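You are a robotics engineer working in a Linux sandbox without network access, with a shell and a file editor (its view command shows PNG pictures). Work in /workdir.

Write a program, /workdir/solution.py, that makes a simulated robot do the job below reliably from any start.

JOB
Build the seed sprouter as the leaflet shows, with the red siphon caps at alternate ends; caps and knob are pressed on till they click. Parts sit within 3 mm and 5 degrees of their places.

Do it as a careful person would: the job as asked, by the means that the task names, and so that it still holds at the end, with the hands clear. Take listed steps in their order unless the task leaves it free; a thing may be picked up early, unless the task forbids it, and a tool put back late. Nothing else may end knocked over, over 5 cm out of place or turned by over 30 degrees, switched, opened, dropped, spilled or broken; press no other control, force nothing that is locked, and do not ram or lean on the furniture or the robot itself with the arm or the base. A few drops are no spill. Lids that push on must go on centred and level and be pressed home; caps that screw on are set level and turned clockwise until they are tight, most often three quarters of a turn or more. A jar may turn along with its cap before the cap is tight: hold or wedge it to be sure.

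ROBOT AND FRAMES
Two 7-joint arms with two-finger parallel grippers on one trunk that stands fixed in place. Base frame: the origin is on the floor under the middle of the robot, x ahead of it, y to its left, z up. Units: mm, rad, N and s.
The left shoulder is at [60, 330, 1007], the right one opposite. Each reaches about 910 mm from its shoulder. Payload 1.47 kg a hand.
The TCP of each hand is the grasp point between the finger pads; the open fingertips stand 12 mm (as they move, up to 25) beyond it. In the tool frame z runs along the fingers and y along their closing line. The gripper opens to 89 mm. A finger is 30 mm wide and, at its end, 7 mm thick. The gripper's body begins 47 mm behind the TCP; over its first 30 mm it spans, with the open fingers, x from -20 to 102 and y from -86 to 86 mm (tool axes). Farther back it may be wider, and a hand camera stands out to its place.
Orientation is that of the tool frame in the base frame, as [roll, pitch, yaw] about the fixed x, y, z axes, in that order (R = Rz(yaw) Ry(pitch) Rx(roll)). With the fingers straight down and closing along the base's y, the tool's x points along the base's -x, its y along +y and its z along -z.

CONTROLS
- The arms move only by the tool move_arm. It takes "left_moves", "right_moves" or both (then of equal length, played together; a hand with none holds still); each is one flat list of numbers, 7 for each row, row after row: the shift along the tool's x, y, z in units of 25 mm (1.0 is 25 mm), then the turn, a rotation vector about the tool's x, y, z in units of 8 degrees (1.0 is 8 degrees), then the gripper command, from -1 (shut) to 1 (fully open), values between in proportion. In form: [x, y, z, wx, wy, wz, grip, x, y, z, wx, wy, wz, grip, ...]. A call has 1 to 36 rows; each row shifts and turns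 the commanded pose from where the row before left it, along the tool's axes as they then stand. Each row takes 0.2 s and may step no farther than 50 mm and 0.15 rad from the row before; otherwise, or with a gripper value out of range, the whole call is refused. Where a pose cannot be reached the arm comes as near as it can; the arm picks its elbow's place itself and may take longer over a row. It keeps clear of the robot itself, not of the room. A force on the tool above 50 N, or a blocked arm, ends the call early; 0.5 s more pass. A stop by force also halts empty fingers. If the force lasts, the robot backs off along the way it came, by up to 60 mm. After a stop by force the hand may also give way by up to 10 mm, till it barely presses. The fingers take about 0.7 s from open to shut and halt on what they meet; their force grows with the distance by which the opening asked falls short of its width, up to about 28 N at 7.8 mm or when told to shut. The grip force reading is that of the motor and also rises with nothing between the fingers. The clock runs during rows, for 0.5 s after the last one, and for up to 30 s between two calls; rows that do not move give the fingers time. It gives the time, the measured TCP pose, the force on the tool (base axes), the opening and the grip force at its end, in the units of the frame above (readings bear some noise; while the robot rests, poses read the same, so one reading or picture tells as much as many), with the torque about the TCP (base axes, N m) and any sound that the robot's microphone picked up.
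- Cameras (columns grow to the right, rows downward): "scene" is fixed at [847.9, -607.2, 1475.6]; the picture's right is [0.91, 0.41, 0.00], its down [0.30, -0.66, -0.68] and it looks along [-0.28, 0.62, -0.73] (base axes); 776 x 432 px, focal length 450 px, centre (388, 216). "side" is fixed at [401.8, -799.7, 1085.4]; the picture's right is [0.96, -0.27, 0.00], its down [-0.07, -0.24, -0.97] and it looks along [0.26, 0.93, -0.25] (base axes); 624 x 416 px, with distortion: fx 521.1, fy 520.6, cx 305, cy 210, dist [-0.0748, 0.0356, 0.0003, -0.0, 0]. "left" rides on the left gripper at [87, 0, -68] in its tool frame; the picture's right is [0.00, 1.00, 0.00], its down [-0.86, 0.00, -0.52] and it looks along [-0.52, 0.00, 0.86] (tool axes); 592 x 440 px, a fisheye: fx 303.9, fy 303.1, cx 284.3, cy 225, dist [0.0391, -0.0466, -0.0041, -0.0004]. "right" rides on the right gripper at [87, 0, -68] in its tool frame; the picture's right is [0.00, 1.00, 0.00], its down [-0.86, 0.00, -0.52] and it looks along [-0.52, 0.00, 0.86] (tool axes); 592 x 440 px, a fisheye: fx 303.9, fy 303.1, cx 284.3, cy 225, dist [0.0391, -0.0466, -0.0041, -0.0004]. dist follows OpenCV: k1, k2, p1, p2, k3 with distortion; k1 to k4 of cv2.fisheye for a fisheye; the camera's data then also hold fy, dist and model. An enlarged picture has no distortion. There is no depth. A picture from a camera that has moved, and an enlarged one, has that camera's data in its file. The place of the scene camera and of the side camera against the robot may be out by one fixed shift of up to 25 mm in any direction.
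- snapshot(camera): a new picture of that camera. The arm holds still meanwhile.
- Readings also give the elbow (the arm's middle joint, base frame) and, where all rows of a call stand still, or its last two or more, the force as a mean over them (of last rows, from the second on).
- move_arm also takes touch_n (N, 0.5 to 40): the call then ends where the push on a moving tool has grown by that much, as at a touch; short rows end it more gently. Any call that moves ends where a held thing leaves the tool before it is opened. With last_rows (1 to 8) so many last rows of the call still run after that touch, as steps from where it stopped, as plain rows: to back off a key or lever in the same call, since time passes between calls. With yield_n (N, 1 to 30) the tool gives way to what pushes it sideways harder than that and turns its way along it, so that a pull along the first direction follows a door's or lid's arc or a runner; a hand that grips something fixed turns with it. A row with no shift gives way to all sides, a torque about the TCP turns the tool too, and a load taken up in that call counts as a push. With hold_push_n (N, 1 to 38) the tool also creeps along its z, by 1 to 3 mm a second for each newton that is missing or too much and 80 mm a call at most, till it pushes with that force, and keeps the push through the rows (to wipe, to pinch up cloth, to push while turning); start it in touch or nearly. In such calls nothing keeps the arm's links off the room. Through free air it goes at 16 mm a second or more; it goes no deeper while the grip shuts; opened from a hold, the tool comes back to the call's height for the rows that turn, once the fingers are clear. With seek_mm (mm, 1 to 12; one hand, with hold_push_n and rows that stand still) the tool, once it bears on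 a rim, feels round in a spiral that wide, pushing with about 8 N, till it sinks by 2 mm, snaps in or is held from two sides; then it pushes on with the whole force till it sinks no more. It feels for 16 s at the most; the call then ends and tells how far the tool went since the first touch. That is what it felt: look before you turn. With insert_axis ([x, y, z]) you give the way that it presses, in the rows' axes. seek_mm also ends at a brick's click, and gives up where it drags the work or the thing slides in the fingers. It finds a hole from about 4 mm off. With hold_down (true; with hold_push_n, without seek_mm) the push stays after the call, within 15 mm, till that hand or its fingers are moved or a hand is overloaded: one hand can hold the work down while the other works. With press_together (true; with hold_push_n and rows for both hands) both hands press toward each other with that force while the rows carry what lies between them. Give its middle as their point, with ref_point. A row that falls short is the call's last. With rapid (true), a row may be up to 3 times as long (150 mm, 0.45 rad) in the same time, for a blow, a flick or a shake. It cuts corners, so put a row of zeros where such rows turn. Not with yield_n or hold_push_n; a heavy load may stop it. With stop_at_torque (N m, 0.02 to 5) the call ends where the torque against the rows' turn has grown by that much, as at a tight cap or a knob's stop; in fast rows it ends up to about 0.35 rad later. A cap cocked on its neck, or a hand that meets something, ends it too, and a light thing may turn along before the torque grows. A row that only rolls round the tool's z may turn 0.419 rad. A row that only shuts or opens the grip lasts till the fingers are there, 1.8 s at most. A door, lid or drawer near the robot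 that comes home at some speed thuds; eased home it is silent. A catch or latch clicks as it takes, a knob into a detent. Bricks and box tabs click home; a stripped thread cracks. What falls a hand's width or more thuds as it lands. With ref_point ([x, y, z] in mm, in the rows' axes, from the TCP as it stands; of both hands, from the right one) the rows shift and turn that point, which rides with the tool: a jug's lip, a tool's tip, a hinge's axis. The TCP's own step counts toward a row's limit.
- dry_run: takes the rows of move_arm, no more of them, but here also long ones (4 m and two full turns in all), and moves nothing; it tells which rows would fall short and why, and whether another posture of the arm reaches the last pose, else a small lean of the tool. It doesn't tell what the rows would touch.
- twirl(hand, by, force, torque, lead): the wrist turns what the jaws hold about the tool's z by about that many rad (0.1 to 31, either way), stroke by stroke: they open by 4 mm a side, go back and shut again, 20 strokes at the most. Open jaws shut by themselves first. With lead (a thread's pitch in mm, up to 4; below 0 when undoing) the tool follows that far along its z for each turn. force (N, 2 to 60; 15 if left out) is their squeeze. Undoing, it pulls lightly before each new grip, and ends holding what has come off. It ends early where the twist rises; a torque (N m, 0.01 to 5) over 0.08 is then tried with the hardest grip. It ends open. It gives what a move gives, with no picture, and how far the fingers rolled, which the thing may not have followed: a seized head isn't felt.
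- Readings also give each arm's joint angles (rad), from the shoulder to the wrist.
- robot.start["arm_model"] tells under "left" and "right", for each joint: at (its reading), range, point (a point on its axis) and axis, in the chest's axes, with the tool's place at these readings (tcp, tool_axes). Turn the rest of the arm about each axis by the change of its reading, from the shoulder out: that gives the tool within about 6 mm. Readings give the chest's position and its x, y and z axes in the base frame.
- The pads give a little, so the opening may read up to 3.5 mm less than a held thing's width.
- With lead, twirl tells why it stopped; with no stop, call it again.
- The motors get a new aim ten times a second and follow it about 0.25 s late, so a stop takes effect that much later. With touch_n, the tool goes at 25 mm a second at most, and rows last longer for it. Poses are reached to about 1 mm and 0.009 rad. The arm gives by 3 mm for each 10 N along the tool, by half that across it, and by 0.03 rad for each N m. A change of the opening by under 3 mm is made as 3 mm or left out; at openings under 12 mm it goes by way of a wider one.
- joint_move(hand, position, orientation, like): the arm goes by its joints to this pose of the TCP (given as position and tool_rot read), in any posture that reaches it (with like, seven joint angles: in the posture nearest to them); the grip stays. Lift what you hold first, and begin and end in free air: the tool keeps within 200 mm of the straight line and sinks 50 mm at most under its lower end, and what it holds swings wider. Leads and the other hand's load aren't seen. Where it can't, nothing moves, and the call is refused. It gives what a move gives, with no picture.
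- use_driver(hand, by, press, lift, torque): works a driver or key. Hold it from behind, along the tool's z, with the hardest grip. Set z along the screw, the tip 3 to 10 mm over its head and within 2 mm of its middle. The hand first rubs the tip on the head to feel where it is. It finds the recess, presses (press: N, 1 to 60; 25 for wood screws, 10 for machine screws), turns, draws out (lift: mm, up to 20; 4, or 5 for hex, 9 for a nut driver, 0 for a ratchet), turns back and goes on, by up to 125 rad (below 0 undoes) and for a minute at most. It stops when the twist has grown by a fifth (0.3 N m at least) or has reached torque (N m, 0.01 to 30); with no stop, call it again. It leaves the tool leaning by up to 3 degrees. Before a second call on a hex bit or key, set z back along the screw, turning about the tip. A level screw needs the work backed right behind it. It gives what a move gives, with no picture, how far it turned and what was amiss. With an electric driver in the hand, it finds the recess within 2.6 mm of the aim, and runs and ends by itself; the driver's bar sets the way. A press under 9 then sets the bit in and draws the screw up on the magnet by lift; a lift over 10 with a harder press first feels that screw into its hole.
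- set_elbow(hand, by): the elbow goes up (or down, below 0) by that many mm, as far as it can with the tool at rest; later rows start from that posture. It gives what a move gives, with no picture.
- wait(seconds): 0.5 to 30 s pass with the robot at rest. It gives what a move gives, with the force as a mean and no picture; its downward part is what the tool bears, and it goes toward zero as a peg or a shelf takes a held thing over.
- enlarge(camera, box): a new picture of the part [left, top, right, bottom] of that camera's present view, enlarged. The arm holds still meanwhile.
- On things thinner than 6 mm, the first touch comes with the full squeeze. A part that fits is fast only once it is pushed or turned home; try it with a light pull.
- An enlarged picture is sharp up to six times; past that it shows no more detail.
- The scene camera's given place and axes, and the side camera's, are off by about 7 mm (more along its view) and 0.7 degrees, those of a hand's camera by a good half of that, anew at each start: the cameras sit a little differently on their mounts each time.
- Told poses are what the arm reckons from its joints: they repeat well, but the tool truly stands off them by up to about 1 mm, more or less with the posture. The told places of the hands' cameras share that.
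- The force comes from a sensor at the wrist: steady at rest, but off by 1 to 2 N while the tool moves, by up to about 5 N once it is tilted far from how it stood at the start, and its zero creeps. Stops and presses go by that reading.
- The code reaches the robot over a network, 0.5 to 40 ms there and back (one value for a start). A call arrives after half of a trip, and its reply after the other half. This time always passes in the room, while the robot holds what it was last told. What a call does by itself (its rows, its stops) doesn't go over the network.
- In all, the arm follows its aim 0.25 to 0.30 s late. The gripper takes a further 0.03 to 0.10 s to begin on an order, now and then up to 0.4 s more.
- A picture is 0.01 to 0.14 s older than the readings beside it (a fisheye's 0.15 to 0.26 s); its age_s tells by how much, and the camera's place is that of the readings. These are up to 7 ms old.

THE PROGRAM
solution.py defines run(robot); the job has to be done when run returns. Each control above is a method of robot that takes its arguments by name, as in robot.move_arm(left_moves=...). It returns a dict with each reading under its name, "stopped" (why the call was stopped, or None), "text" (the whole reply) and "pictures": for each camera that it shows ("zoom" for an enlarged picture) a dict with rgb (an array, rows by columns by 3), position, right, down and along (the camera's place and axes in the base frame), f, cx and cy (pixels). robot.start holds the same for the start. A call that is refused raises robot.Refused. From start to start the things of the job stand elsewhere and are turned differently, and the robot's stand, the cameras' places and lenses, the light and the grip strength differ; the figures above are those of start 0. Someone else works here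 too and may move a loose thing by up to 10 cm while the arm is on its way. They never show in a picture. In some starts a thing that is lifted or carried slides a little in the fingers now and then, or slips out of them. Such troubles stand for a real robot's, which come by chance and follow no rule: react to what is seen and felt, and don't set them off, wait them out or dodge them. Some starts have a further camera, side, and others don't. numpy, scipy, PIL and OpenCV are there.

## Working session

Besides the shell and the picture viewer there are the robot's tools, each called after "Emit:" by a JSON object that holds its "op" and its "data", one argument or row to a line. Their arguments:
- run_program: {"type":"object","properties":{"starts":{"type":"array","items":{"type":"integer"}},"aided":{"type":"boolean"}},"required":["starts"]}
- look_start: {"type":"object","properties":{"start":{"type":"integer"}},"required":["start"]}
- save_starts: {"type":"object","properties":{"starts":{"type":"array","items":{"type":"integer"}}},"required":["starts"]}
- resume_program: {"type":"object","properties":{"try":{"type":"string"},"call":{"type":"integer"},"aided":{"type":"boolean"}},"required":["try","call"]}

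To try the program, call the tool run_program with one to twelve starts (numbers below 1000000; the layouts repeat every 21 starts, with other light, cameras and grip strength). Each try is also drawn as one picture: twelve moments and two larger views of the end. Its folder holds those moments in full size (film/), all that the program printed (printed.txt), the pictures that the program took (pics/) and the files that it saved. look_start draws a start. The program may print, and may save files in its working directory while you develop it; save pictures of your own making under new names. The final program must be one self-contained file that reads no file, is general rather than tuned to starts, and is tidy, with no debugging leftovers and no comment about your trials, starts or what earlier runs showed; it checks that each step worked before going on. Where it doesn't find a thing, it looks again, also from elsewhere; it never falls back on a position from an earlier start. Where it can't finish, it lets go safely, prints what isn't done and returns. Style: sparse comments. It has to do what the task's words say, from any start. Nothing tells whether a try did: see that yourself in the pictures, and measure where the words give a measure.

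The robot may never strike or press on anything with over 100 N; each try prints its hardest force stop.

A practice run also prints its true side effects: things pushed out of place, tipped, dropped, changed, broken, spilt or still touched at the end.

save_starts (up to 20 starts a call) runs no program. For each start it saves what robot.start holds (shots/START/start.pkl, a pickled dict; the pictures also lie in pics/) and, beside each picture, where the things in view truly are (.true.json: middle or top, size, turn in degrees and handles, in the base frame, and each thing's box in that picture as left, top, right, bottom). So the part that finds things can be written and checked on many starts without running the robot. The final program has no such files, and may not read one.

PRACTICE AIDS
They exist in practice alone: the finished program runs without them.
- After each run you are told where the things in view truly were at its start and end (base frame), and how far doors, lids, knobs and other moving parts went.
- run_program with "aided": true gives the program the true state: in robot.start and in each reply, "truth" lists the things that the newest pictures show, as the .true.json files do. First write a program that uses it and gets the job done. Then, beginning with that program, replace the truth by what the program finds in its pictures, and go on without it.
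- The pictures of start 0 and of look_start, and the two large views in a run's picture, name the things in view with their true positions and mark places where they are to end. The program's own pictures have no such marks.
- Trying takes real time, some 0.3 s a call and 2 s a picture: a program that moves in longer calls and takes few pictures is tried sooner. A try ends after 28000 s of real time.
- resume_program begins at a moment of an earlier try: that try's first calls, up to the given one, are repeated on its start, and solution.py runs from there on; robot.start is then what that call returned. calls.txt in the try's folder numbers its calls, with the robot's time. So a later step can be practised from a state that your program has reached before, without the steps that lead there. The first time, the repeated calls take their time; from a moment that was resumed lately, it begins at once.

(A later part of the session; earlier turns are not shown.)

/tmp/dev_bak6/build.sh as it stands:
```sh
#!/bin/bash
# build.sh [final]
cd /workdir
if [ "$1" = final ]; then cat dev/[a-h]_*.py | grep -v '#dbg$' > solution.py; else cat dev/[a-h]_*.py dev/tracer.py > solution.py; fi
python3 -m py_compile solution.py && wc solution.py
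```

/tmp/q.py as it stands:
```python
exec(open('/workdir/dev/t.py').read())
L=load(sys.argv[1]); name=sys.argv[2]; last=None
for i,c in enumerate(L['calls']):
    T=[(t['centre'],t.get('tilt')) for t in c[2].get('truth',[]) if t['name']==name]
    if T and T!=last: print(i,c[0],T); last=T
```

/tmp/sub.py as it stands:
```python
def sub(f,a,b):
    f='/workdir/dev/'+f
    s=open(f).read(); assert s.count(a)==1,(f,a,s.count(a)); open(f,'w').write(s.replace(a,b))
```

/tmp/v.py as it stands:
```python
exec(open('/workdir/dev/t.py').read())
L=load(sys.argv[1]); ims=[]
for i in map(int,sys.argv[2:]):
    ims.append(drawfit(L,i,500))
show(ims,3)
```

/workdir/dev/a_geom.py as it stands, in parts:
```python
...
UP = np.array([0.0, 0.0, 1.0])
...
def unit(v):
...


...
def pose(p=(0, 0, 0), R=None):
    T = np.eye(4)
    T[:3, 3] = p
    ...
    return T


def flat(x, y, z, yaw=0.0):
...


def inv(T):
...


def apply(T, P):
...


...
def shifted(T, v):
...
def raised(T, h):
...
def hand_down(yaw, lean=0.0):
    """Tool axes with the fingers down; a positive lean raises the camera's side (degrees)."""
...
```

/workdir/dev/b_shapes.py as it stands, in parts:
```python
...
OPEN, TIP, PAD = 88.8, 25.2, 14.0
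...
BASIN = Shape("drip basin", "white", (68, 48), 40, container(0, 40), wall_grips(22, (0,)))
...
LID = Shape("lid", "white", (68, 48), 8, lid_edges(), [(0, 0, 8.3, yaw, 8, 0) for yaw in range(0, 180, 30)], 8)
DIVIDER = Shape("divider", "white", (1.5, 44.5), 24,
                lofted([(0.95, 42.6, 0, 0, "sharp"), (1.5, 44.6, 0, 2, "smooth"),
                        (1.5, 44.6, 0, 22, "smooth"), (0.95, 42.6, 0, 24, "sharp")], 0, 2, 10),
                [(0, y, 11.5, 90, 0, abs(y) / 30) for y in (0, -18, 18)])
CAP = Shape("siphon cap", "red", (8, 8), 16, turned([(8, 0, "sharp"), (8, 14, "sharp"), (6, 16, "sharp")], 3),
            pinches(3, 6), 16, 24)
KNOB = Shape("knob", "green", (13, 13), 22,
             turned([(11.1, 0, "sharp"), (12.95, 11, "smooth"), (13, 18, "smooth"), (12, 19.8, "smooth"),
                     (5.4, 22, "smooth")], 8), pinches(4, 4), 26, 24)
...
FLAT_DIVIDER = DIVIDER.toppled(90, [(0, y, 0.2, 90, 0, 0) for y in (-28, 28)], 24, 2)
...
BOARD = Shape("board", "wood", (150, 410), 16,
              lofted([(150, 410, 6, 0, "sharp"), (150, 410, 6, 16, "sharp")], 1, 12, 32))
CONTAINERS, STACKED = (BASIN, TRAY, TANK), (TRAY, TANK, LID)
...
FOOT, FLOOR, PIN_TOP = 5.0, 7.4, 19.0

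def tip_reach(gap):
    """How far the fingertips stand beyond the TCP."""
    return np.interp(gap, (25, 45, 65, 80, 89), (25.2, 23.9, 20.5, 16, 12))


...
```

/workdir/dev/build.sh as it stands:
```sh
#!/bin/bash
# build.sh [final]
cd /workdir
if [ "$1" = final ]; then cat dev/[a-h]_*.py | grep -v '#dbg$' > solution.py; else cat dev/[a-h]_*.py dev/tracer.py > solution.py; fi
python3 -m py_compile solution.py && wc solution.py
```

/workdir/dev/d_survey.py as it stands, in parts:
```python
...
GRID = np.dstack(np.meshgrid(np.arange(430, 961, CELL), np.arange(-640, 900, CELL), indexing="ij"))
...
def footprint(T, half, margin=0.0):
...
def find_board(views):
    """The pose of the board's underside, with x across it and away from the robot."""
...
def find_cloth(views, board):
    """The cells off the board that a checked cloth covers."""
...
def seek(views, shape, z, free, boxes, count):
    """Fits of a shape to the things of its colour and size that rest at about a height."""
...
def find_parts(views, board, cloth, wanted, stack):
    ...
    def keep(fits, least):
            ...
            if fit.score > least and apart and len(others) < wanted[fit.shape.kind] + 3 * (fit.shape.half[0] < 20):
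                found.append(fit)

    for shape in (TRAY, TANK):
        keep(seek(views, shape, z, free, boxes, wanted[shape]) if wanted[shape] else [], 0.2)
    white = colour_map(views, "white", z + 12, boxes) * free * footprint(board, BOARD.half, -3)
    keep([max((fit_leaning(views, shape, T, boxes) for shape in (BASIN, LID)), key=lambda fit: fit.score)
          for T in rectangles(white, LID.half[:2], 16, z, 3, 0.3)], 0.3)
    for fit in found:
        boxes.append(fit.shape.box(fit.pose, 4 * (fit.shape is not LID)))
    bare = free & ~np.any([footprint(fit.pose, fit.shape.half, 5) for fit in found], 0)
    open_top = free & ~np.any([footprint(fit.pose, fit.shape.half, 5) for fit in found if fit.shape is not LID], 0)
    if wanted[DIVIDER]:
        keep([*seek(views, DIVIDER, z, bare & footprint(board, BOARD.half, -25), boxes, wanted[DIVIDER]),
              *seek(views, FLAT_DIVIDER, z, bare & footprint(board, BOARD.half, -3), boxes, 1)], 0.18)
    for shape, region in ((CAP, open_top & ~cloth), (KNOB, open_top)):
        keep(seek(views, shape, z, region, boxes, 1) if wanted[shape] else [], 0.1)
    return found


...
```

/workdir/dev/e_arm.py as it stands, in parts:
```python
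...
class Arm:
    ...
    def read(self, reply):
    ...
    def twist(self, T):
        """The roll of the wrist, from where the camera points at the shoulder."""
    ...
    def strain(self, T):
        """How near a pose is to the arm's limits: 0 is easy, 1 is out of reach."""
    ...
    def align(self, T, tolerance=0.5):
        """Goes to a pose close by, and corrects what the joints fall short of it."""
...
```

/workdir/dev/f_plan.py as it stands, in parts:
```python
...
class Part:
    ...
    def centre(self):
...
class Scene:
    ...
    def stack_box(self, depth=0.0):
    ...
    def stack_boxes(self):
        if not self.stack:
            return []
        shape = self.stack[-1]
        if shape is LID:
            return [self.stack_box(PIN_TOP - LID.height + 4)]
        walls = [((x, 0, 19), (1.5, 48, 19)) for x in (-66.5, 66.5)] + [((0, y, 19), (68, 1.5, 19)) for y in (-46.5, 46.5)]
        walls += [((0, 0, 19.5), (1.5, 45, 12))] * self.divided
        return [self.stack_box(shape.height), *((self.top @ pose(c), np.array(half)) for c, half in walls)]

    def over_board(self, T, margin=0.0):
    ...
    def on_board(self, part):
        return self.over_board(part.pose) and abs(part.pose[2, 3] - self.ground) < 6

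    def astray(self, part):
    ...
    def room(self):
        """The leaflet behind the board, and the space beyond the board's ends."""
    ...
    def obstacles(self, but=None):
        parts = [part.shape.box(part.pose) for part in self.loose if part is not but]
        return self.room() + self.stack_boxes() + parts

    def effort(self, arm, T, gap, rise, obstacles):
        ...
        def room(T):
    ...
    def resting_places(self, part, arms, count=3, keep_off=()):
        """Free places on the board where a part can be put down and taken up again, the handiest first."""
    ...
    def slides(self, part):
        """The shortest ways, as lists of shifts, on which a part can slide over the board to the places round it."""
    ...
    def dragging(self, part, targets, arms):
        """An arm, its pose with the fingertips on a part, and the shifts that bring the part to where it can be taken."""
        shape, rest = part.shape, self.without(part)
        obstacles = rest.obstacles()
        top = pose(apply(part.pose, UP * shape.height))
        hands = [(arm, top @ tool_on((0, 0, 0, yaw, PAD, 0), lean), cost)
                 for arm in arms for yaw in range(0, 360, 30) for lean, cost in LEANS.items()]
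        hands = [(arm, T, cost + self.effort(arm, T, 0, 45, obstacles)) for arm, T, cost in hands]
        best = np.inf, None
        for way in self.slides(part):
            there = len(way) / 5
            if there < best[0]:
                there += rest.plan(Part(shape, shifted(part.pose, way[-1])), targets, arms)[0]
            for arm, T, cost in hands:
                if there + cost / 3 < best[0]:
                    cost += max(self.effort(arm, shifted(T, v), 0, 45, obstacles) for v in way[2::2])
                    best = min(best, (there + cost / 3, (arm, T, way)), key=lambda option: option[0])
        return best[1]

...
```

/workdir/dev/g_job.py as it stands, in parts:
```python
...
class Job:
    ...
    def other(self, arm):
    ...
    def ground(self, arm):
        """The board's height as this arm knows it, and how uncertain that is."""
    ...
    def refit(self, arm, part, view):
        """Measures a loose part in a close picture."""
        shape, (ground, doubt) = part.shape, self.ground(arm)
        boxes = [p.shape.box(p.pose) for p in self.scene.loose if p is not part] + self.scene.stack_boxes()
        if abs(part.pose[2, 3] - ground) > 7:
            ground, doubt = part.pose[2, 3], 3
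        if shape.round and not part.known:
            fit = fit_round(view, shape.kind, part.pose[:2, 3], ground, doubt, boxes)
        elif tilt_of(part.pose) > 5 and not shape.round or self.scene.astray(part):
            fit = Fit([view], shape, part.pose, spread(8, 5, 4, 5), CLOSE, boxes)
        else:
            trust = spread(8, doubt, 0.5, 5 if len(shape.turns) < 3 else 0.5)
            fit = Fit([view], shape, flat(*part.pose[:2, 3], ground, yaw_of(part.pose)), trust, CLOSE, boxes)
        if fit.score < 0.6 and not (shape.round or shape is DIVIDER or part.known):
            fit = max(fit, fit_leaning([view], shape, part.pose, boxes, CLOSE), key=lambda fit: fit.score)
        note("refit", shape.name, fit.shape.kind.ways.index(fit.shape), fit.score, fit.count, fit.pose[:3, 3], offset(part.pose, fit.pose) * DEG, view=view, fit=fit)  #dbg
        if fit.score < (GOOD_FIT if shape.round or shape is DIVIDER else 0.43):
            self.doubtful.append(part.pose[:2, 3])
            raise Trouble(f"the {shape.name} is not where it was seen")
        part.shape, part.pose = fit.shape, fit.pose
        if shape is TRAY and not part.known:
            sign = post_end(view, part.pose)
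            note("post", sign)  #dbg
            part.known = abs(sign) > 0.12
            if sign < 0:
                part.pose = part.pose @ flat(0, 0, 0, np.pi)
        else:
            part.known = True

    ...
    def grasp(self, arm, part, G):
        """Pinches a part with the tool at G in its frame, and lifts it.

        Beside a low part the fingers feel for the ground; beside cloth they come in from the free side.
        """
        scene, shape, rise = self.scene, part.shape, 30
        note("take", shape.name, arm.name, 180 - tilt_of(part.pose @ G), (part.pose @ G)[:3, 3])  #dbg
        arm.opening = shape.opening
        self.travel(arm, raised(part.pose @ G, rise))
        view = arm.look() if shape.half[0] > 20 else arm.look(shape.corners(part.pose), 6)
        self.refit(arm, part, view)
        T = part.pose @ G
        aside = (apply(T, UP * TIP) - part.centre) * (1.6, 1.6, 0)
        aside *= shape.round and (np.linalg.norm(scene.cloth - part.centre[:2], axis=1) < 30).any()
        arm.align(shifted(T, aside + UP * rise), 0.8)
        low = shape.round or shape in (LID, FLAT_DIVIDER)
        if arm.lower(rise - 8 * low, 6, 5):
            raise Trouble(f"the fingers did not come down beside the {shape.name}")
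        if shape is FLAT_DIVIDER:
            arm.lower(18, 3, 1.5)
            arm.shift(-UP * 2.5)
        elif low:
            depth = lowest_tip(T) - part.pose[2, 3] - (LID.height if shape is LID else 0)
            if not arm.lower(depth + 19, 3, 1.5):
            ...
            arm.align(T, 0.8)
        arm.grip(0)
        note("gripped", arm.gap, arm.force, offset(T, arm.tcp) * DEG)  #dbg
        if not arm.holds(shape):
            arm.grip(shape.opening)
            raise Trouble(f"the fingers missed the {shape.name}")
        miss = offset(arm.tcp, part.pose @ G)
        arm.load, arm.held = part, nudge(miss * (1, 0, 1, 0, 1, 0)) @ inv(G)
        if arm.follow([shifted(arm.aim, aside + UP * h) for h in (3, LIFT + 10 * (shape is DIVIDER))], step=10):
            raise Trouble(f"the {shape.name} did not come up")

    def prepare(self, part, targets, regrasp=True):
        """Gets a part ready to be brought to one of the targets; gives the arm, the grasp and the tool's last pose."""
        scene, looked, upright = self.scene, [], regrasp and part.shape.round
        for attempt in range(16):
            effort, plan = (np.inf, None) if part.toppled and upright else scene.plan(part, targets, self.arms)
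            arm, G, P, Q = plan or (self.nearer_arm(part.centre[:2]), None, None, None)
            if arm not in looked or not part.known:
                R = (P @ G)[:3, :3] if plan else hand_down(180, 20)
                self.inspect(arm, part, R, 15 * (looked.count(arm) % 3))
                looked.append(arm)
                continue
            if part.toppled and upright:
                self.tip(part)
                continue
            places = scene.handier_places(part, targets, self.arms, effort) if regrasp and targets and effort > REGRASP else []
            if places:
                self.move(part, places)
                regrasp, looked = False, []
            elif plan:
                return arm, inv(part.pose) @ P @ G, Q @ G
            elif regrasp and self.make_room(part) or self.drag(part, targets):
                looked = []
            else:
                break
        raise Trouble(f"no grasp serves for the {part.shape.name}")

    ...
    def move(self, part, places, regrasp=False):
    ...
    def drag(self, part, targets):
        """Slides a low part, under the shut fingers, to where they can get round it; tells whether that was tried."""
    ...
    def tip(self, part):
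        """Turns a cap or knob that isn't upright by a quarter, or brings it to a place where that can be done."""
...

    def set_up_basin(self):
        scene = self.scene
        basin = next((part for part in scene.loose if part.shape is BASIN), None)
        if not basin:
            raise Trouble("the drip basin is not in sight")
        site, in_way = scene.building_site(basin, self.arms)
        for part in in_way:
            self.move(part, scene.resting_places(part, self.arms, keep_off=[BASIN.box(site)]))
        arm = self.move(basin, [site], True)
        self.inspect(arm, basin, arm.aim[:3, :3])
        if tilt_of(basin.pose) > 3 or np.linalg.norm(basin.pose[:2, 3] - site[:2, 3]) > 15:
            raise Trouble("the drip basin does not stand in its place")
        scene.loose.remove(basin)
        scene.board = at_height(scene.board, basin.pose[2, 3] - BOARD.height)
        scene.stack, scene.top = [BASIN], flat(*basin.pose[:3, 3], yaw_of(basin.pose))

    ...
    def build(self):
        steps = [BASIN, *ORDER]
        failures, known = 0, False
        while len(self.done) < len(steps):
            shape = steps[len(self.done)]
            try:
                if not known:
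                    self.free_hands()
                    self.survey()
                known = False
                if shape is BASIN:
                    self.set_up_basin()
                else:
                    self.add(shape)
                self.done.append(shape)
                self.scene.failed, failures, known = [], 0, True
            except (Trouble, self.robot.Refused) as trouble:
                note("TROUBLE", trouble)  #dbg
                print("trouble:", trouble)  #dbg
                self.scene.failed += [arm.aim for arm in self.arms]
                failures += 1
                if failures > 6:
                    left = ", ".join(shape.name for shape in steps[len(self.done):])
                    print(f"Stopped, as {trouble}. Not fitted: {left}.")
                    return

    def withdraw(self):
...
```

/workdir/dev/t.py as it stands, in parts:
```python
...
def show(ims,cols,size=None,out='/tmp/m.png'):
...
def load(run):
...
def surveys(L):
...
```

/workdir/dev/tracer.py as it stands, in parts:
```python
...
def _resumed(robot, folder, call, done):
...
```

View /tmp/m.png

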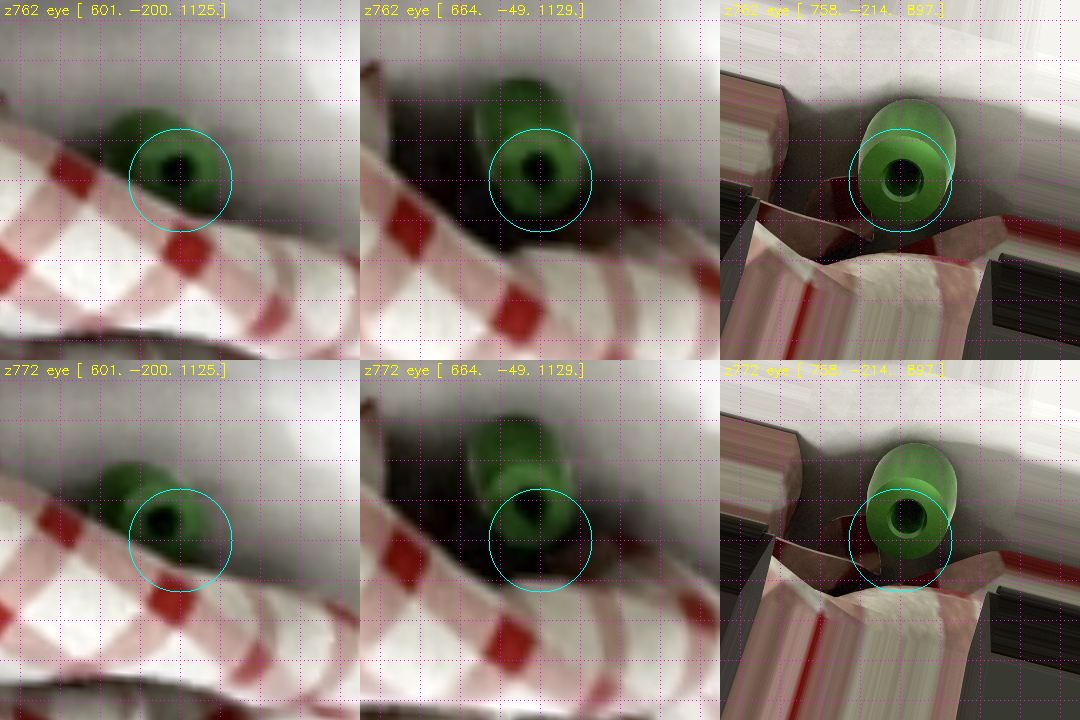

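```bash
cd /workdir; cat > /tmp/p3.py <<'EOF'
exec(open('/tmp/sub.py').read())
# walls
sub('b_shapes.py','''def tip_reach(gap):''','''def walls(shape, T):
    """Boxes for the walls of a container; the lid has none."""
    sides = [((x, 0, 19), (1.5, 48, 19)) for x in (-66.5, 66.5)] + [((0, y, 19), (68, 1.5, 19)) for y in (-46.5, 46.5)]
    return [(T @ pose(centre), np.array(half)) for centre, half in sides if shape in CONTAINERS]


def tip_reach(gap):''')
sub('f_plan.py','''        walls = [((x, 0, 19), (1.5, 48, 19)) for x in (-66.5, 66.5)] + [((0, y, 19), (68, 1.5, 19)) for y in (-46.5, 46.5)]
        walls += [((0, 0, 19.5), (1.5, 45, 12))] * self.divided
        return [self.stack_box(shape.height), *((self.top @ pose(c), np.array(half)) for c, half in walls)]
''','''        divider = [DIVIDER.box(raised(self.top, FLOOR))] * self.divided
        return [self.stack_box(shape.height), *walls(shape, self.top), *divider]

    def loose_boxes(self, but=None):
        carriers = [self.carrier(part) for part in self.loose]
        return [box for part in self.loose if part is not but
                for box in (walls(part.shape, part.pose) if part in carriers else [part.shape.box(part.pose)])]

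    def carrier(self, part):
        """The loose container, or the lid, that a cap or knob lies in or on."""
        return next((other for other in self.loose if part.shape.round and other.shape in (*CONTAINERS, LID)
                     and (np.abs(apply(inv(other.pose), part.centre)) < other.shape.half - 4)[:2].all()), None)
''')
sub('f_plan.py','''        return self.over_board(part.pose) and abs(part.pose[2, 3] - self.ground) < 6
''','''        return self.over_board(part.pose) and abs(part.pose[2, 3] - self.ground) < 6 and not self.carrier(part)

    def off_cloth(self, part):
        """The direction away from cloth that a cap or knob lies against; zero where there is none."""
        apart = part.centre[:2] - self.cloth
        distance = np.linalg.norm(apart, axis=1)
        return unit(np.r_[apart[distance < 40].sum(0), 0]) * (part.shape.round and (distance < 22).any())
''')
sub('f_plan.py','''        parts = [part.shape.box(part.pose) for part in self.loose if part is not but]
        return self.room() + self.stack_boxes() + parts
''','''        return self.room() + self.stack_boxes() + self.loose_boxes(but)
''')
sub('f_plan.py','''        obstacles = rest.obstacles()
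        top = pose(apply(part.pose, UP * shape.height))
''','''        obstacles, away = self.obstacles(part), self.off_cloth(part)
        top = pose(apply(part.pose, UP * shape.height) + 0.6 * shape.half[0] * away)
''')
sub('f_plan.py','''        for way in self.slides(part):
''','''        for way in [[away * d for d in (0, 11, 22)]] if away.any() else self.slides(part):
''')
sub('g_job.py','''        boxes = [p.shape.box(p.pose) for p in self.scene.loose if p is not part] + self.scene.stack_boxes()
        if abs(part.pose[2, 3] - ground) > 7:''','''        boxes = self.scene.loose_boxes(part) + self.scene.stack_boxes()
        if abs(part.pose[2, 3] - ground) > 7 or self.scene.carrier(part):''')
sub('g_job.py','''        """Pinches a part with the tool at G in its frame, and lifts it.

        Beside a low part the fingers feel for the ground; beside cloth they come in from the free side.
        """
''','''        """Pinches a part with the tool at G in its frame, and lifts it. Beside a low part the fingers feel for the ground."""
''')
sub('g_job.py','''        aside = (apply(T, UP * TIP) - part.centre) * (1.6, 1.6, 0)
        aside *= shape.round and (np.linalg.norm(scene.cloth - part.centre[:2], axis=1) < 30).any()
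        arm.align(shifted(T, aside + UP * rise), 0.8)
''','''        arm.align(raised(T, rise), 0.8)
''')
sub('g_job.py','''[shifted(arm.aim, aside + UP * h) for h in''','''[raised(arm.aim, h) for h in''')
sub('g_job.py','''        scene, looked, upright = self.scene, [], regrasp and part.shape.round
''','''        scene, looked, upright, tucked = self.scene, [], regrasp and part.shape.round, True
''')
sub('g_job.py','''            if part.toppled and upright:
                self.tip(part)
                continue
''','''            if tucked and scene.off_cloth(part).any() and self.drag(part, []):
                tucked = False
                continue
            if part.toppled and upright:
                self.tip(part)
                continue
''')
sub('g_job.py','''                known = False
                if shape is BASIN:''','''                known = False
                self.pick_out()
                if shape is BASIN:''')
sub('g_job.py','''    def set_up_basin(self):''','''    def pick_out(self):
        """Puts caps and knobs that have fallen into other loose parts back on the board."""
        for part in filter(self.scene.carrier, self.scene.loose):
            self.move(part, self.scene.resting_places(part, self.arms))

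    def set_up_basin(self):''')
sub('d_survey.py','''    for fit in found:
        boxes.append(fit.shape.box(fit.pose, 4 * (fit.shape is not LID)))
    bare = free & ~np.any([footprint(fit.pose, fit.shape.half, 5) for fit in found], 0)
    open_top = free & ~np.any([footprint(fit.pose, fit.shape.half, 5) for fit in found if fit.shape is not LID], 0)
    if wanted[DIVIDER]:
        keep([*seek(views, DIVIDER, z, bare & footprint(board, BOARD.half, -25), boxes, wanted[DIVIDER]),
              *seek(views, FLAT_DIVIDER, z, bare & footprint(board, BOARD.half, -3), boxes, 1)], 0.18)
    for shape, region in ((CAP, open_top & ~cloth), (KNOB, open_top)):
        keep(seek(views, shape, z, region, boxes, 1) if wanted[shape] else [], 0.1)
    return found
''','''    large = found.copy()
    for shape in filter(wanted.get, (DIVIDER, CAP, KNOB)):
        # A cap or knob shows inside a part of another colour, too.
        solid = [fit for fit in large if fit.shape.colour == shape.colour or not shape.round]
        region = free & ~np.any([footprint(fit.pose, fit.shape.half, 5) for fit in solid], 0)
        hiding = boxes + [fit.shape.box(fit.pose, 4 * (fit.shape is not LID)) for fit in solid]
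        if shape.round:
            hiding += [box for fit in large for box in walls(fit.shape, fit.pose)]
            keep(seek(views, shape, z, region & ~(cloth & (shape is CAP)), hiding, 1), 0.1)
        else:
            keep([*seek(views, DIVIDER, z, region & footprint(board, BOARD.half, -25), hiding, wanted[DIVIDER]),
                  *seek(views, FLAT_DIVIDER, z, region & footprint(board, BOARD.half, -3), hiding, 1)], 0.18)
    return found
''')
EOF
python3 /tmp/p3.py; dev/build.sh; cat dev/exp.sh dev/survey_test.py; ls /tmp/*.py | head -80; grep -l _resumed /tmp/*.py | head
```

```text
 1858 11640 91347 solution.py
#!/bin/bash
# exp.sh file : solution.py with _run replaced by the one in file
cd /workdir; cat dev/[a-h]_*.py dev/tracer.py $1 > solution.py; python3 -m py_compile solution.py
exec(open('/workdir/dev/t.py').read())
import time
def tp(t):
    return np.array(t['centre'])
runs=sorted(sum([glob.glob('/workdir/runs/'+a) for a in sys.argv[2:]],[]))
for run in runs[int(sys.argv[1])::2]:
    L=pickle.load(open(run+'/log.pkl','rb'))
    arms,S=surveys(L)
    done=set()
    for j,(k,V,truth) in enumerate(S):
        if j==0:
            first=[v for v in V]; B=find_board(V[:2])
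        else:
            if len(V)<5: continue
        b=[t for t in truth if t['name']=='drip basin']
        st=[t for t in truth if t['name'] in NM and j and b and np.linalg.norm(tp(t)[:2]-tp(b[0])[:2])<60 and abs(b[0]['centre'][0]-580)<25]
        key=len(st),tuple(sorted(tuple(t['centre']) for t in truth if t['name'] in NM and t not in st))
        if key in done: continue
        done.add(key)
        box=None
        if st:
            top=max(t['foot_top_z'][1] for t in st); box=(flat(*b[0]['centre'][:2],(756+top)/2,np.radians(b[0]['yaw'])),np.array([68,48,(top-756)/2]))
        loose=[t for t in truth if t['name'] in NM and t not in st]
        wanted=Counter(NM[t['name']] for t in loose)
        t0=time.time(); F=find_parts(V,B,find_cloth(V,B),wanted,box); bad=[]; worst=0
        for t in loose:
            sh=NM[t['name']]
            e=[np.linalg.norm((apply(f.pose,f.shape.middle)-t['centre'])[:2]) for f in F if f.shape.kind is sh]
            if not e or min(e)>6 or np.argmin(e)>=wanted[sh]: bad.append('%s %s tilt %d: %s'%(sh.name,t['centre'],t['tilt'],np.round(e)))
            else: worst=max(worst,min(e))
        extra=[(f.shape.name,f.shape.kind.ways.index(f.shape),f.pose[:3,3].round().tolist(),round(f.score,2)) for f in F if min([np.linalg.norm((apply(f.pose,f.shape.middle)-t['centre'])[:2]) for t in loose if NM[t['name']] is f.shape.kind]+[99])>8]
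        print(run[-11:],k,'worst %.1f'%worst,'%.0fs'%(time.time()-t0),bad,'extra',extra,flush=True)
/tmp/a.py
/tmp/b1.py
/tmp/b2.py
/tmp/b3.py
/tmp/b4.py
/tmp/b5.py
/tmp/c1.py
/tmp/c2.py
/tmp/c3.py
/tmp/cache_surveys.py
/tmp/e.py
/tmp/e1.py
/tmp/e2.py
/tmp/e3.py
/tmp/jh.py
/tmp/l.py
/tmp/odd.py
/tmp/p1.py
/tmp/p2.py
/tmp/p3.py
/tmp/plan_test.py
/tmp/q.py
/tmp/r1.py
/tmp/r17.py
/tmp/r2.py
/tmp/r3.py
/tmp/s6.py
/tmp/stackhist.py
/tmp/sub.py
/tmp/v.py
/tmp/v2.py
/tmp/v3.py
/tmp/x.py
/tmp/x1.py
/tmp/x2.py
/tmp/x3.py
/tmp/y.py
/tmp/z.py
/tmp/x1.py
/tmp/x2.py
/tmp/x3.py
```

```bash
cd /workdir; cat > /tmp/p4.py <<'EOF'
exec(open('/tmp/sub.py').read())
sub('f_plan.py','''        carriers = [self.carrier(part) for part in self.loose]
''','''        carriers = [self.carrier(part) for part in [*self.loose, but] if part]
''')
EOF
python3 /tmp/p4.py; dev/build.sh; cat /tmp/x3.py; (python3 dev/survey_test.py 0 '032_*' '029_*' > /tmp/s0.txt 2>&1 & python3 dev/survey_test.py 1 '032_*' '029_*' > /tmp/s1.txt 2>&1; wait); cat /tmp/s0.txt /tmp/s1.txt | cut -c1-330
```

```text
 1858 11643 91363 solution.py

def _run(robot):
    job = _resumed(robot, "024_start17", 174, 2)
    scene = job.scene
    scene.board = flat(671.1, 117.1, 739.5, 0)
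    arm = job.arms[1]
    arm.opening = OPEN
    arm.grip(OPEN)
    arm.calibrated = arm.calibrate()
    part = Part(FLAT_DIVIDER, flat(598.7, 276.7, 756, 0))
    scene.loose = [part]
    job.inspect(arm, part, hand_down(90, 0))
    trials = [(lean, press, steps) for lean in (0, 8, 16) for press, steps in ((2.5, [0]), (0.5, [0]), (2.5, [30, 27, 23]), (2.5, [23]), (0.5, [30, 27, 23]), (5, [30, 27, 23]))]
    for lean, press, steps in trials:
        opts = [(scene.effort(arm, part.pose @ S @ tool_on(g, lean), 36, 45, scene.room()), part.pose @ S, tool_on(g, lean)) for S in FLAT_DIVIDER.turns for g in FLAT_DIVIDER.grips]
        _, part.pose, G = min([o for o in opts if (o[1] @ o[2])[1, 3] > o[1][1, 3]], key=lambda o: o[0])
        arm.opening = 36
        job.travel(arm, raised(part.pose @ G, 30))
        part.known = False
        job.refit(arm, part, arm.look(FLAT_DIVIDER.corners(part.pose), 16))
        T = part.pose @ G
        arm.align(raised(T, 30), 0.8)
        arm.lower(22, 6, 5)
        arm.lower(18, 3, 1.5)
        arm.shift(-UP * press)
        f0 = arm.force[2]
        gs = []
        for g in steps:
            arm.grip(g); gs.append(arm.gap)
        f1 = arm.force[2]
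        arm.shift(UP * 12, step=4)
        g1 = arm.gap
        arm.grip(0)
        print(lean, press, steps, gs, "force", f0, f1, "lifted", g1, "shut", arm.gap)
        ok = arm.gap > 20
        if ok:
            arm.lower(15)
        arm.grip(36)
        arm.shift(UP * 20)
        if not ok:
            t = [t for t in robot.snapshot(camera="left")["truth"] if t["name"] == "divider" and t["centre"][1] > 100][0]
            part.pose = flat(*t["centre"][:2], 756, yaw_of(part.pose))
29_start141 24 worst 2.8 20s [] extra []
29_start143 24 worst 3.0 20s [] extra [('knob', 0, [879.0, 316.0, 759.0], np.float64(0.27)), ('knob', 0, [652.0, 298.0, 740.0], np.float64(0.17))]
29_start145 24 worst 1.3 20s [] extra []
29_start145 281 worst 1.6 8s [] extra []
29_start148 26 worst 1.9 23s [] extra []
29_start148 291 worst 1.9 8s [] extra [('knob', 0, [547.0, 62.0, 743.0], np.float64(0.14))]
29_start148 311 worst 1.3 8s [] extra []
29_start150 24 worst 2.3 22s [] extra [('knob', 0, [889.0, -66.0, 766.0], np.float64(0.11))]
29_start150 180 worst 1.9 13s [] extra [('knob', 0, [894.0, -66.0, 760.0], np.float64(0.1))]
29_start152 27 worst 2.6 27s [] extra []
32_start155 27 worst 1.8 27s [] extra []
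32_start157 26 worst 1.6 32s [] extra []
32_start159 24 worst 1.6 25s [] extra [('knob', 0, [702.0, 445.0, 753.0], np.float64(0.19))]
32_start159 362 worst 1.1 1s [] extra [('knob', 0, [603.0, -219.0, 745.0], np.float64(0.19))]
32_start161 24 worst 3.3 24s [] extra [('divider', 0, [734.0, 64.0, 754.0], np.float64(0.24))]
32_start161 119 worst 3.1 15s ['siphon cap [624.0, 6.0, 764.0] tilt 0: [118.  82.]'] extra [('knob', 0, [535.0, 132.0, 742.0], np.float64(0.14))]
32_start161 378 worst 4.5 7s [] extra []
32_start161 451 worst 2.9 1s [] extra []
32_start163 24 worst 2.0 24s [] extra [('knob', 0, [650.0, 411.0, 748.0], np.float64(0.12))]
32_start163 54 worst 2.5 21s [] extra []
32_start163 93 worst 3.1 30s [] extra []
32_start163 233 worst 1.6 14s [] extra []
32_start163 379 worst 1.3 13s [] extra [('knob', 0, [524.0, -35.0, 751.0], np.float64(0.17)), ('knob', 0, [524.0, -92.0, 749.0], np.float64(0.15))]
32_start165 24 worst 1.1 23s [] extra []
29_start142 24 worst 2.8 16s [] extra []
29_start144 24 worst 2.4 20s [] extra [('knob', 0, [894.0, -39.0, 738.0], np.float64(0.1))]
29_start144 69 worst 2.0 14s [] extra [('knob', 0, [893.0, -39.0, 742.0], np.float64(0.1))]
29_start147 27 worst 3.9 23s [] extra [('knob', 0, [795.0, 179.0, 742.0], np.float64(0.12))]
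29_start147 167 worst 3.4 13s [] extra [('knob', 0, [531.0, 23.0, 753.0], np.float64(0.24))]
29_start149 24 worst 2.4 21s [] extra []
29_start149 335 worst 1.2 6s [] extra []
29_start151 22 worst 3.0 19s [] extra []
29_start153 24 worst 2.5 23s [] extra []
32_start156 24 worst 1.9 25s [] extra []
32_start158 25 worst 1.4 25s [] extra []
32_start160 24 worst 2.1 24s [] extra []
32_start162 24 worst 1.3 24s [] extra []
32_start164 24 worst 2.0 20s [] extra [('knob', 0, [876.0, 315.0, 764.0], np.float64(0.24))]
32_start166 24 worst 2.0 24s [] extra []
32_start166 45 worst 3.8 21s [] extra []
32_start166 90 worst 4.7 22s [] extra []
```

```bash
cd /workdir; cat > /tmp/x4.py <<'EOF'

def _run(robot):
    job = _resumed(robot, "032_start161", 421, 12)
    job.build()
    job.withdraw()
EOF
dev/exp.sh /tmp/x4.py; sed -n 419,423p runs/032_start161/calls.txt | cut -c1-150
```

```text
419 754.3 s move_arm
420 755.7 s move_arm
421 755.8 s enlarge
422 760.0 s move_arm
423 761.6 s move_arm
```

Emit:
{"op": "resume_program", "data": {
  "try": "032_start161",
  "call": 421,
  "aided": true
}}

```text
start 161: the program ran to its end; ended at 1047 s after 183 calls; force stops 0; side effects: none; picture: runs/033_start161/film.png
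truly, at the start (base frame, mm): drip basin middle [593.0, 179.0, 776.0], turned 147.0 degrees; seed tray middle [740.0, 338.0, 775.0], turned -90.0 degrees; divider middle [734.0, -100.0, 768.0], turned -90.0 degrees; seed tray middle [610.0, 338.0, 775.0], turned -90.0 degrees; divider middle [734.0, -145.0, 768.0], turned -90.0 degrees; seed tray middle [761.0, 593.0, 773.0], turned 124.0 degrees; divider middle [734.0, -190.0, 768.0], turned -90.0 degrees; water tank middle [588.0, 514.0, 775.0], turned 78.0 degrees; sprouter lid middle [734.0, 2.0, 765.0], turned -90.0 degrees; siphon cap middle [546.0, 15.0, 764.0], turned -180.0 degrees; siphon cap middle [570.0, -29.0, 764.0], turned 147.0 degrees; siphon cap middle [611.0, -112.0, 764.0], turned -74.0 degrees; lid knob middle [741.0, -288.0, 751.0], turned 155.0 degrees
truly, at the end (base frame, mm): drip basin middle [579.0, 83.0, 776.0], turned 90.0 degrees; seed tray middle [579.0, 83.0, 843.0], turned 90.0 degrees; divider middle [579.0, 83.0, 809.0], turned -90.0 degrees; seed tray middle [579.0, 83.0, 810.0], turned -90.0 degrees; divider middle [578.0, 83.0, 842.0], turned -90.0 degrees; seed tray middle [579.0, 83.0, 876.0], turned -90.0 degrees; divider middle [579.0, 83.0, 875.0], turned -90.0 degrees; water tank middle [578.0, 82.0, 909.0], turned 90.0 degrees; sprouter lid middle [578.0, 81.0, 931.0], turned -90.0 degrees; siphon cap middle [579.0, 127.0, 838.0], turned 166.0 degrees; siphon cap middle [579.0, 39.0, 805.0], turned -70.0 degrees; siphon cap middle [579.0, 39.0, 871.0], turned -14.0 degrees
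truly, parts that move: door lever turns from 0 (shut) to 40 (open) degrees: -0 at the start, -0 to -0 on the way, -0 at the end
trouble: the knob is not where it was seen
trouble: no knob is in sight
trouble: no knob is in sight
trouble: no knob is in sight
trouble: no knob is in sight
trouble: no knob is in sight
trouble: no knob is in sight
Stopped, as no knob is in sight. Not fitted: knob.
calls 183 pictures 80 cpu 42
```

```bash
cd /workdir; awk '$1>=20 && $1<=60' runs/033_start161/notes.txt | cut -c1-230; python3 /tmp/q.py 033_start161 'lid knob'; python3 /tmp/v.py 033_start161 0 1
```

```text
20 move left [525.8 507.4 1030.8] [0.8 -0.5 0.8 -0.2 -0.2 0.2] [-0.5 -0.1 0.3] 88.90  {}
22 move left [636.1 617.1 1030.8] [0.6 0.5 1.6 -0.2 -0.2 0.2] [-0.8 0.0 0.2] 88.90  {}
23 find_stack 0.60 [577.8 81.7 923.5]
23 fallen ((0.04 [628.5 16.2 920.8]))
23 survey [673.5 171.9 736.9] ((knob [739.0 -285.0 742.0] 0.69))
24 move left [380.1 330.3 1056.9] [0.4 0.4 0.8 -0.0 -0.3 0.3] [-0.6 0.2 0.5] 88.90  {}
25 move right [379.9 -329.7 1056.9] [-0.5 0.4 -0.3 0.1 0.1 -0.1] [-0.6 -0.2 0.1] 40.70  {}
26 move right [735.2 -292.0 823.6] [-0.5 -0.1 -0.0 -0.1 -0.1 -0.0] [-0.8 -0.2 0.0] 40.70  {}
27 sides 0.10 [38.8 93.3] 42.37
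27 refit knob 1 0.78 57 [741.1 -287.3 740.4] [1.7 -2.3 -1.8 0.6 -0.1 0.0] <0>
27 drag right [747.6 -280.0 789.3] [0.1 -0.0 -1.0] ([0.0 0.0 0.0] [2.9 10.6 0.0] [5.9 21.2 0.0])
28 move right [735.2 -292.0 823.6] [-0.5 -0.3 -0.1 -0.1 0.1 -0.1] [-0.8 0.0 0.0] 0.90  {}
29 move right [747.6 -280.0 814.3] [0.3 0.0 -0.1 0.1 -0.1 -0.2] [-0.5 -0.2 0.3] 0.90  {}
30 move right [747.6 -280.0 779.3] [0.3 -0.1 0.0 0.2 -0.1 -0.2] [-0.6 0.1 1.3] 0.90 stopped in row 16 (right hand): the force on the tool changed by as mu {touch_n: 3.00}
31 move right [753.4 -258.8 789.5] [-0.1 -0.5 1.7 0.1 -0.1 -0.3] [-1.3 0.1 3.3] 0.90  {hold_push_n: 5}
32 move right [753.5 -258.3 819.8] [-0.1 0.9 -0.6 0.1 0.0 0.1] [-0.5 0.0 0.1] 0.90  {}
33 move right [712.3 -266.2 813.6] [0.3 0.0 -0.9 -0.1 0.3 0.1] [-0.5 -0.4 0.3] 40.70  {}
34 sides 0.93 [0.0 0.0] 0.00
34 refit knob 0 0.00 36 [746.9 -266.1 740.4] [0.0 0.0 0.0 -0.4 0.1 -0.0] <1>
34 TROUBLE the knob is not where it was seen
35 move right [712.3 -266.2 853.6] [0.2 0.7 -1.2 -0.1 0.3 0.1] [-0.5 -0.1 -0.2] 40.70  {}
36 move right [521.8 -168.3 1032.4] [0.2 -0.9 -0.7 -0.1 0.1 0.1] [-0.5 -0.1 0.0] 88.90  {}
38 move right [622.1 -48.5 1032.4] [0.6 -0.3 -0.1 -0.1 0.1 0.1] [-0.7 -0.2 0.1] 88.90  {}
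40 move right [379.9 -329.7 1056.9] [-1.6 -0.7 -0.6 -0.1 0.2 0.4] [-0.6 0.1 0.2] 88.90  {}
41 move left [524.8 87.4 1030.8] [-0.9 1.0 1.0 -0.4 -0.3 0.1] [-1.1 0.1 0.5] 88.90  {}
43 move left [525.2 247.4 1030.8] [-0.4 1.3 0.8 -0.4 -0.3 0.1] [-1.0 0.2 0.0] 88.90  {}
45 move left [635.5 367.1 1030.8] [-0.4 1.5 2.9 -0.4 -0.3 0.1] [-0.7 -0.2 0.3] 88.90  {}
47 move left [525.8 507.4 1030.8] [0.1 1.1 2.4 -0.4 -0.4 0.1] [-1.1 0.0 0.3] 88.90  {}
49 move left [636.1 617.1 1030.8] [0.3 2.1 3.5 -0.4 -0.4 0.1] [-0.9 -0.1 0.0] 88.90  {}
50 find_stack 0.62 [577.8 81.8 923.8]
50 fallen ((0.04 [629.1 21.9 924.3]))
51 move left [635.7 437.1 1030.8] [-0.8 1.9 2.8 -0.4 -0.3 0.1] [-1.0 -0.2 0.3] 88.90  {}
53 move left [635.0 177.1 1030.8] [-1.6 1.8 2.2 -0.3 -0.3 0.1] [-0.5 0.2 0.3] 88.90  {}
55 move left [634.6 17.1 1030.8] [-2.9 1.8 1.9 -0.3 -0.3 0.1] [-0.8 0.2 0.4] 88.90  {}
57 move left [380.1 330.3 1056.9] [-0.1 0.4 1.9 0.1 -0.2 0.2] [-0.7 -0.1 0.3] 88.90  {}
58 move right [631.6 -238.6 1032.4] [-0.5 0.6 -1.0 -0.2 0.1 0.3] [-0.9 0.1 0.1] 88.90  {}
59 find_stack 0.58 [578.0 81.8 923.7]
59 fallen ((0.05 [628.5 17.2 916.5]))
59 survey [673.5 171.9 736.9] ()
59 TROUBLE no knob is in sight
60 move right [521.8 -168.3 1032.4] [0.1 0.3 -0.3 -0.2 0.1 0.3] [-0.7 -0.3 0.0] 88.90  {}
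0 move_arm [([741.0, -288.0, 751.0], 180)]
29 move_arm [([740.0, -284.0, 751.0], 180)]
30 move_arm [([742.0, -280.0, 753.0], 166)]
31 move_arm [([741.0, -283.0, 751.0], 180)]
```

View /tmp/m.png

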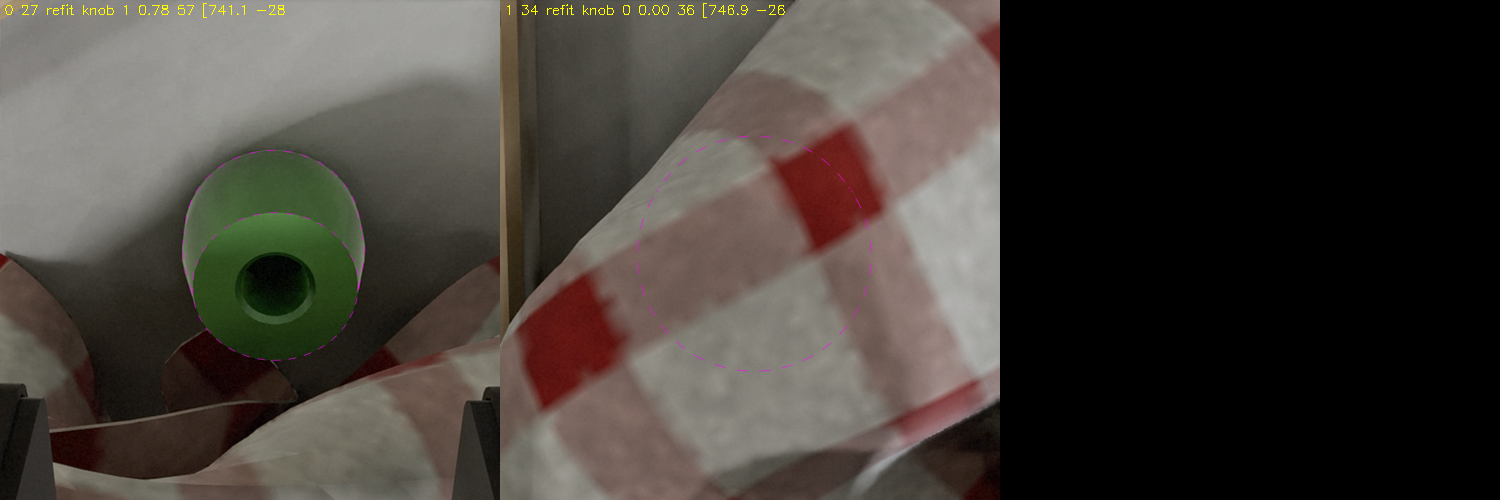

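```bash
cd /workdir; cat > /tmp/p5.py <<'EOF'
exec(open('/tmp/sub.py').read())
sub('f_plan.py','''        obstacles, away = self.obstacles(part), self.off_cloth(part)
        top = pose(apply(part.pose, UP * shape.height) + 0.6 * shape.half[0] * away)
''','''        obstacles = self.obstacles(part)
        top = pose(apply(part.pose, UP * shape.height))
''')
sub('f_plan.py','''        for way in [[away * d for d in (0, 11, 22)]] if away.any() else self.slides(part):
''','''        for way in self.slides(part):
''')
sub('g_job.py','''        scene, looked, upright, tucked = self.scene, [], regrasp and part.shape.round, True
''','''        scene, looked, upright = self.scene, [], regrasp and part.shape.round
''')
sub('g_job.py','''            if tucked and scene.off_cloth(part).any() and self.drag(part, []):
                tucked = False
                continue
''','')
EOF
python3 /tmp/p5.py; cat > /tmp/cl.py <<'EOF'
exec(open('/workdir/dev/t.py').read())
out={}; ims=[]
for run in ('032_start161','028_start140','027_start119','033_start161'):
    L=load(run); arms,S=surveys(L); V=S[0][1]
    B=find_board(V[:2]); C=GRID[find_cloth(V,B)]
    sc=Scene(); sc.cloth=C; p=Part(KNOB.ways[1],flat(741.3,-287.5,740)); a=sc.off_cloth(p)
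    print(run,len(V),B[:3,3],a,np.degrees(np.arctan2(a[0],a[1])),np.linalg.norm(C-p.centre[:2],axis=1).min())
    out[run]=(B,C)
    im=np.zeros((400,400,3),'uint8')
    for x,y in C: cv2.circle(im,(int((x-741)*4+200),int(200-(y+288)*4)),3,(200,100,100),-1)
    cv2.circle(im,(200,200),52,(0,255,0),1); ims.append(im)
    print([n for n in L['notes'] if 'check lid' in n])
pickle.dump(out,open('/tmp/cloths.pkl','wb')); show(ims,4)
arm=arms['right']
for yaw in (-25,-15,0):
  for side,leans in ((0,(0,-16,-24,-32)),(180,(0,24,32,40,47))):
    for lean in leans:
        R=hand_down(yaw+270+side,lean); T=pose(np.array([741,-288,746])-R[:,2]*TIP,R)
        print(yaw,side,lean,'x',R[:,0],'z',R[:,2],'strain %.2f twist %.0f'%(arm.strain(T),np.degrees(arm.twist(T))))
EOF
python3 /tmp/cl.py
```

```text
032_start161 8 [674.37 170.93 736.25] [0.28 0.96 0.  ] 16.404298881584467 12.519584657647396
['421 check lid 0.64 98 [-0.9 0.7 0.0 0.0 -0.1 0.4] <93>']
028_start140 7 [675.99 169.08 738.04] [0.32 0.95 0.  ] 18.526002116430657 11.761802582937682
['395 check lid 0.69 104 [-1.0 -1.0 -0.1 -0.5 0.2 -0.1] <91>']
027_start119 8 [674.83 171.09 737.44] [0.3  0.95 0.  ] 17.677707991720315 11.761802582937682
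['482 check lid 0.77 92 [0.7 -0.2 0.2 0.8 -0.2 -0.1] <100>']
033_start161 8 [673.6  171.85 737.07] [0.28 0.96 0.  ] 16.136071210127497 12.519584657647396
[]
-25 0 0 x [0.42 0.91 0.  ] z [ 0.  0. -1.] strain 0.33 twist 119
-25 0 -16 x [ 0.41  0.87 -0.28] z [-0.12 -0.25 -0.96] strain 1.00 twist 123
-25 0 -24 x [ 0.39  0.83 -0.41] z [-0.17 -0.37 -0.91] strain 1.00 twist 124
-25 0 -32 x [ 0.36  0.77 -0.53] z [-0.22 -0.48 -0.85] strain 1.00 twist 125
-25 180 0 x [-0.42 -0.91  0.  ] z [ 0.  0. -1.] strain 0.63 twist 299
-25 180 24 x [-0.39 -0.83  0.41] z [-0.17 -0.37 -0.91] strain 1.00 twist 304
-25 180 32 x [-0.36 -0.77  0.53] z [-0.22 -0.48 -0.85] strain 1.00 twist 305
-25 180 40 x [-0.32 -0.69  0.64] z [-0.27 -0.58 -0.77] strain 1.00 twist 305
-25 180 47 x [-0.29 -0.62  0.73] z [-0.31 -0.66 -0.68] strain 1.00 twist 305
-15 0 0 x [0.26 0.97 0.  ] z [ 0.  0. -1.] strain 0.33 twist 109
-15 0 -16 x [ 0.25  0.93 -0.28] z [-0.07 -0.27 -0.96] strain 0.89 twist 113
-15 0 -24 x [ 0.24  0.88 -0.41] z [-0.11 -0.39 -0.91] strain 1.00 twist 115
-15 0 -32 x [ 0.22  0.82 -0.53] z [-0.14 -0.51 -0.85] strain 1.00 twist 116
-15 180 0 x [-0.26 -0.97  0.  ] z [ 0.  0. -1.] strain 0.44 twist 289
-15 180 24 x [-0.24 -0.88  0.41] z [-0.11 -0.39 -0.91] strain 1.00 twist 295
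-15 180 32 x [-0.22 -0.82  0.53] z [-0.14 -0.51 -0.85] strain 1.00 twist 296
-15 180 40 x [-0.2  -0.74  0.64] z [-0.17 -0.62 -0.77] strain 1.00 twist 297
-15 180 47 x [-0.18 -0.66  0.73] z [-0.19 -0.71 -0.68] strain 1.00 twist 298
0 0 0 x [0. 1. 0.] z [ 0.  0. -1.] strain 0.33 twist 94
0 0 -16 x [ 0.    0.96 -0.28] z [-0.   -0.28 -0.96] strain 0.50 twist 99
0 0 -24 x [ 0.    0.91 -0.41] z [-0.   -0.41 -0.91] strain 0.65 twist 102
0 0 -32 x [ 0.    0.85 -0.53] z [-0.   -0.53 -0.85] strain 0.82 twist 104
0 180 0 x [-0. -1.  0.] z [ 0.  0. -1.] strain 0.33 twist 274
0 180 24 x [-0.   -0.91  0.41] z [-0.   -0.41 -0.91] strain 0.65 twist 282
0 180 32 x [-0.   -0.85  0.53] z [-0.   -0.53 -0.85] strain 0.82 twist 284
0 180 40 x [-0.   -0.77  0.64] z [-0.   -0.64 -0.77] strain 1.00 twist 286
0 180 47 x [-0.   -0.68  0.73] z [-0.   -0.73 -0.68] strain 1.00 twist 288
```

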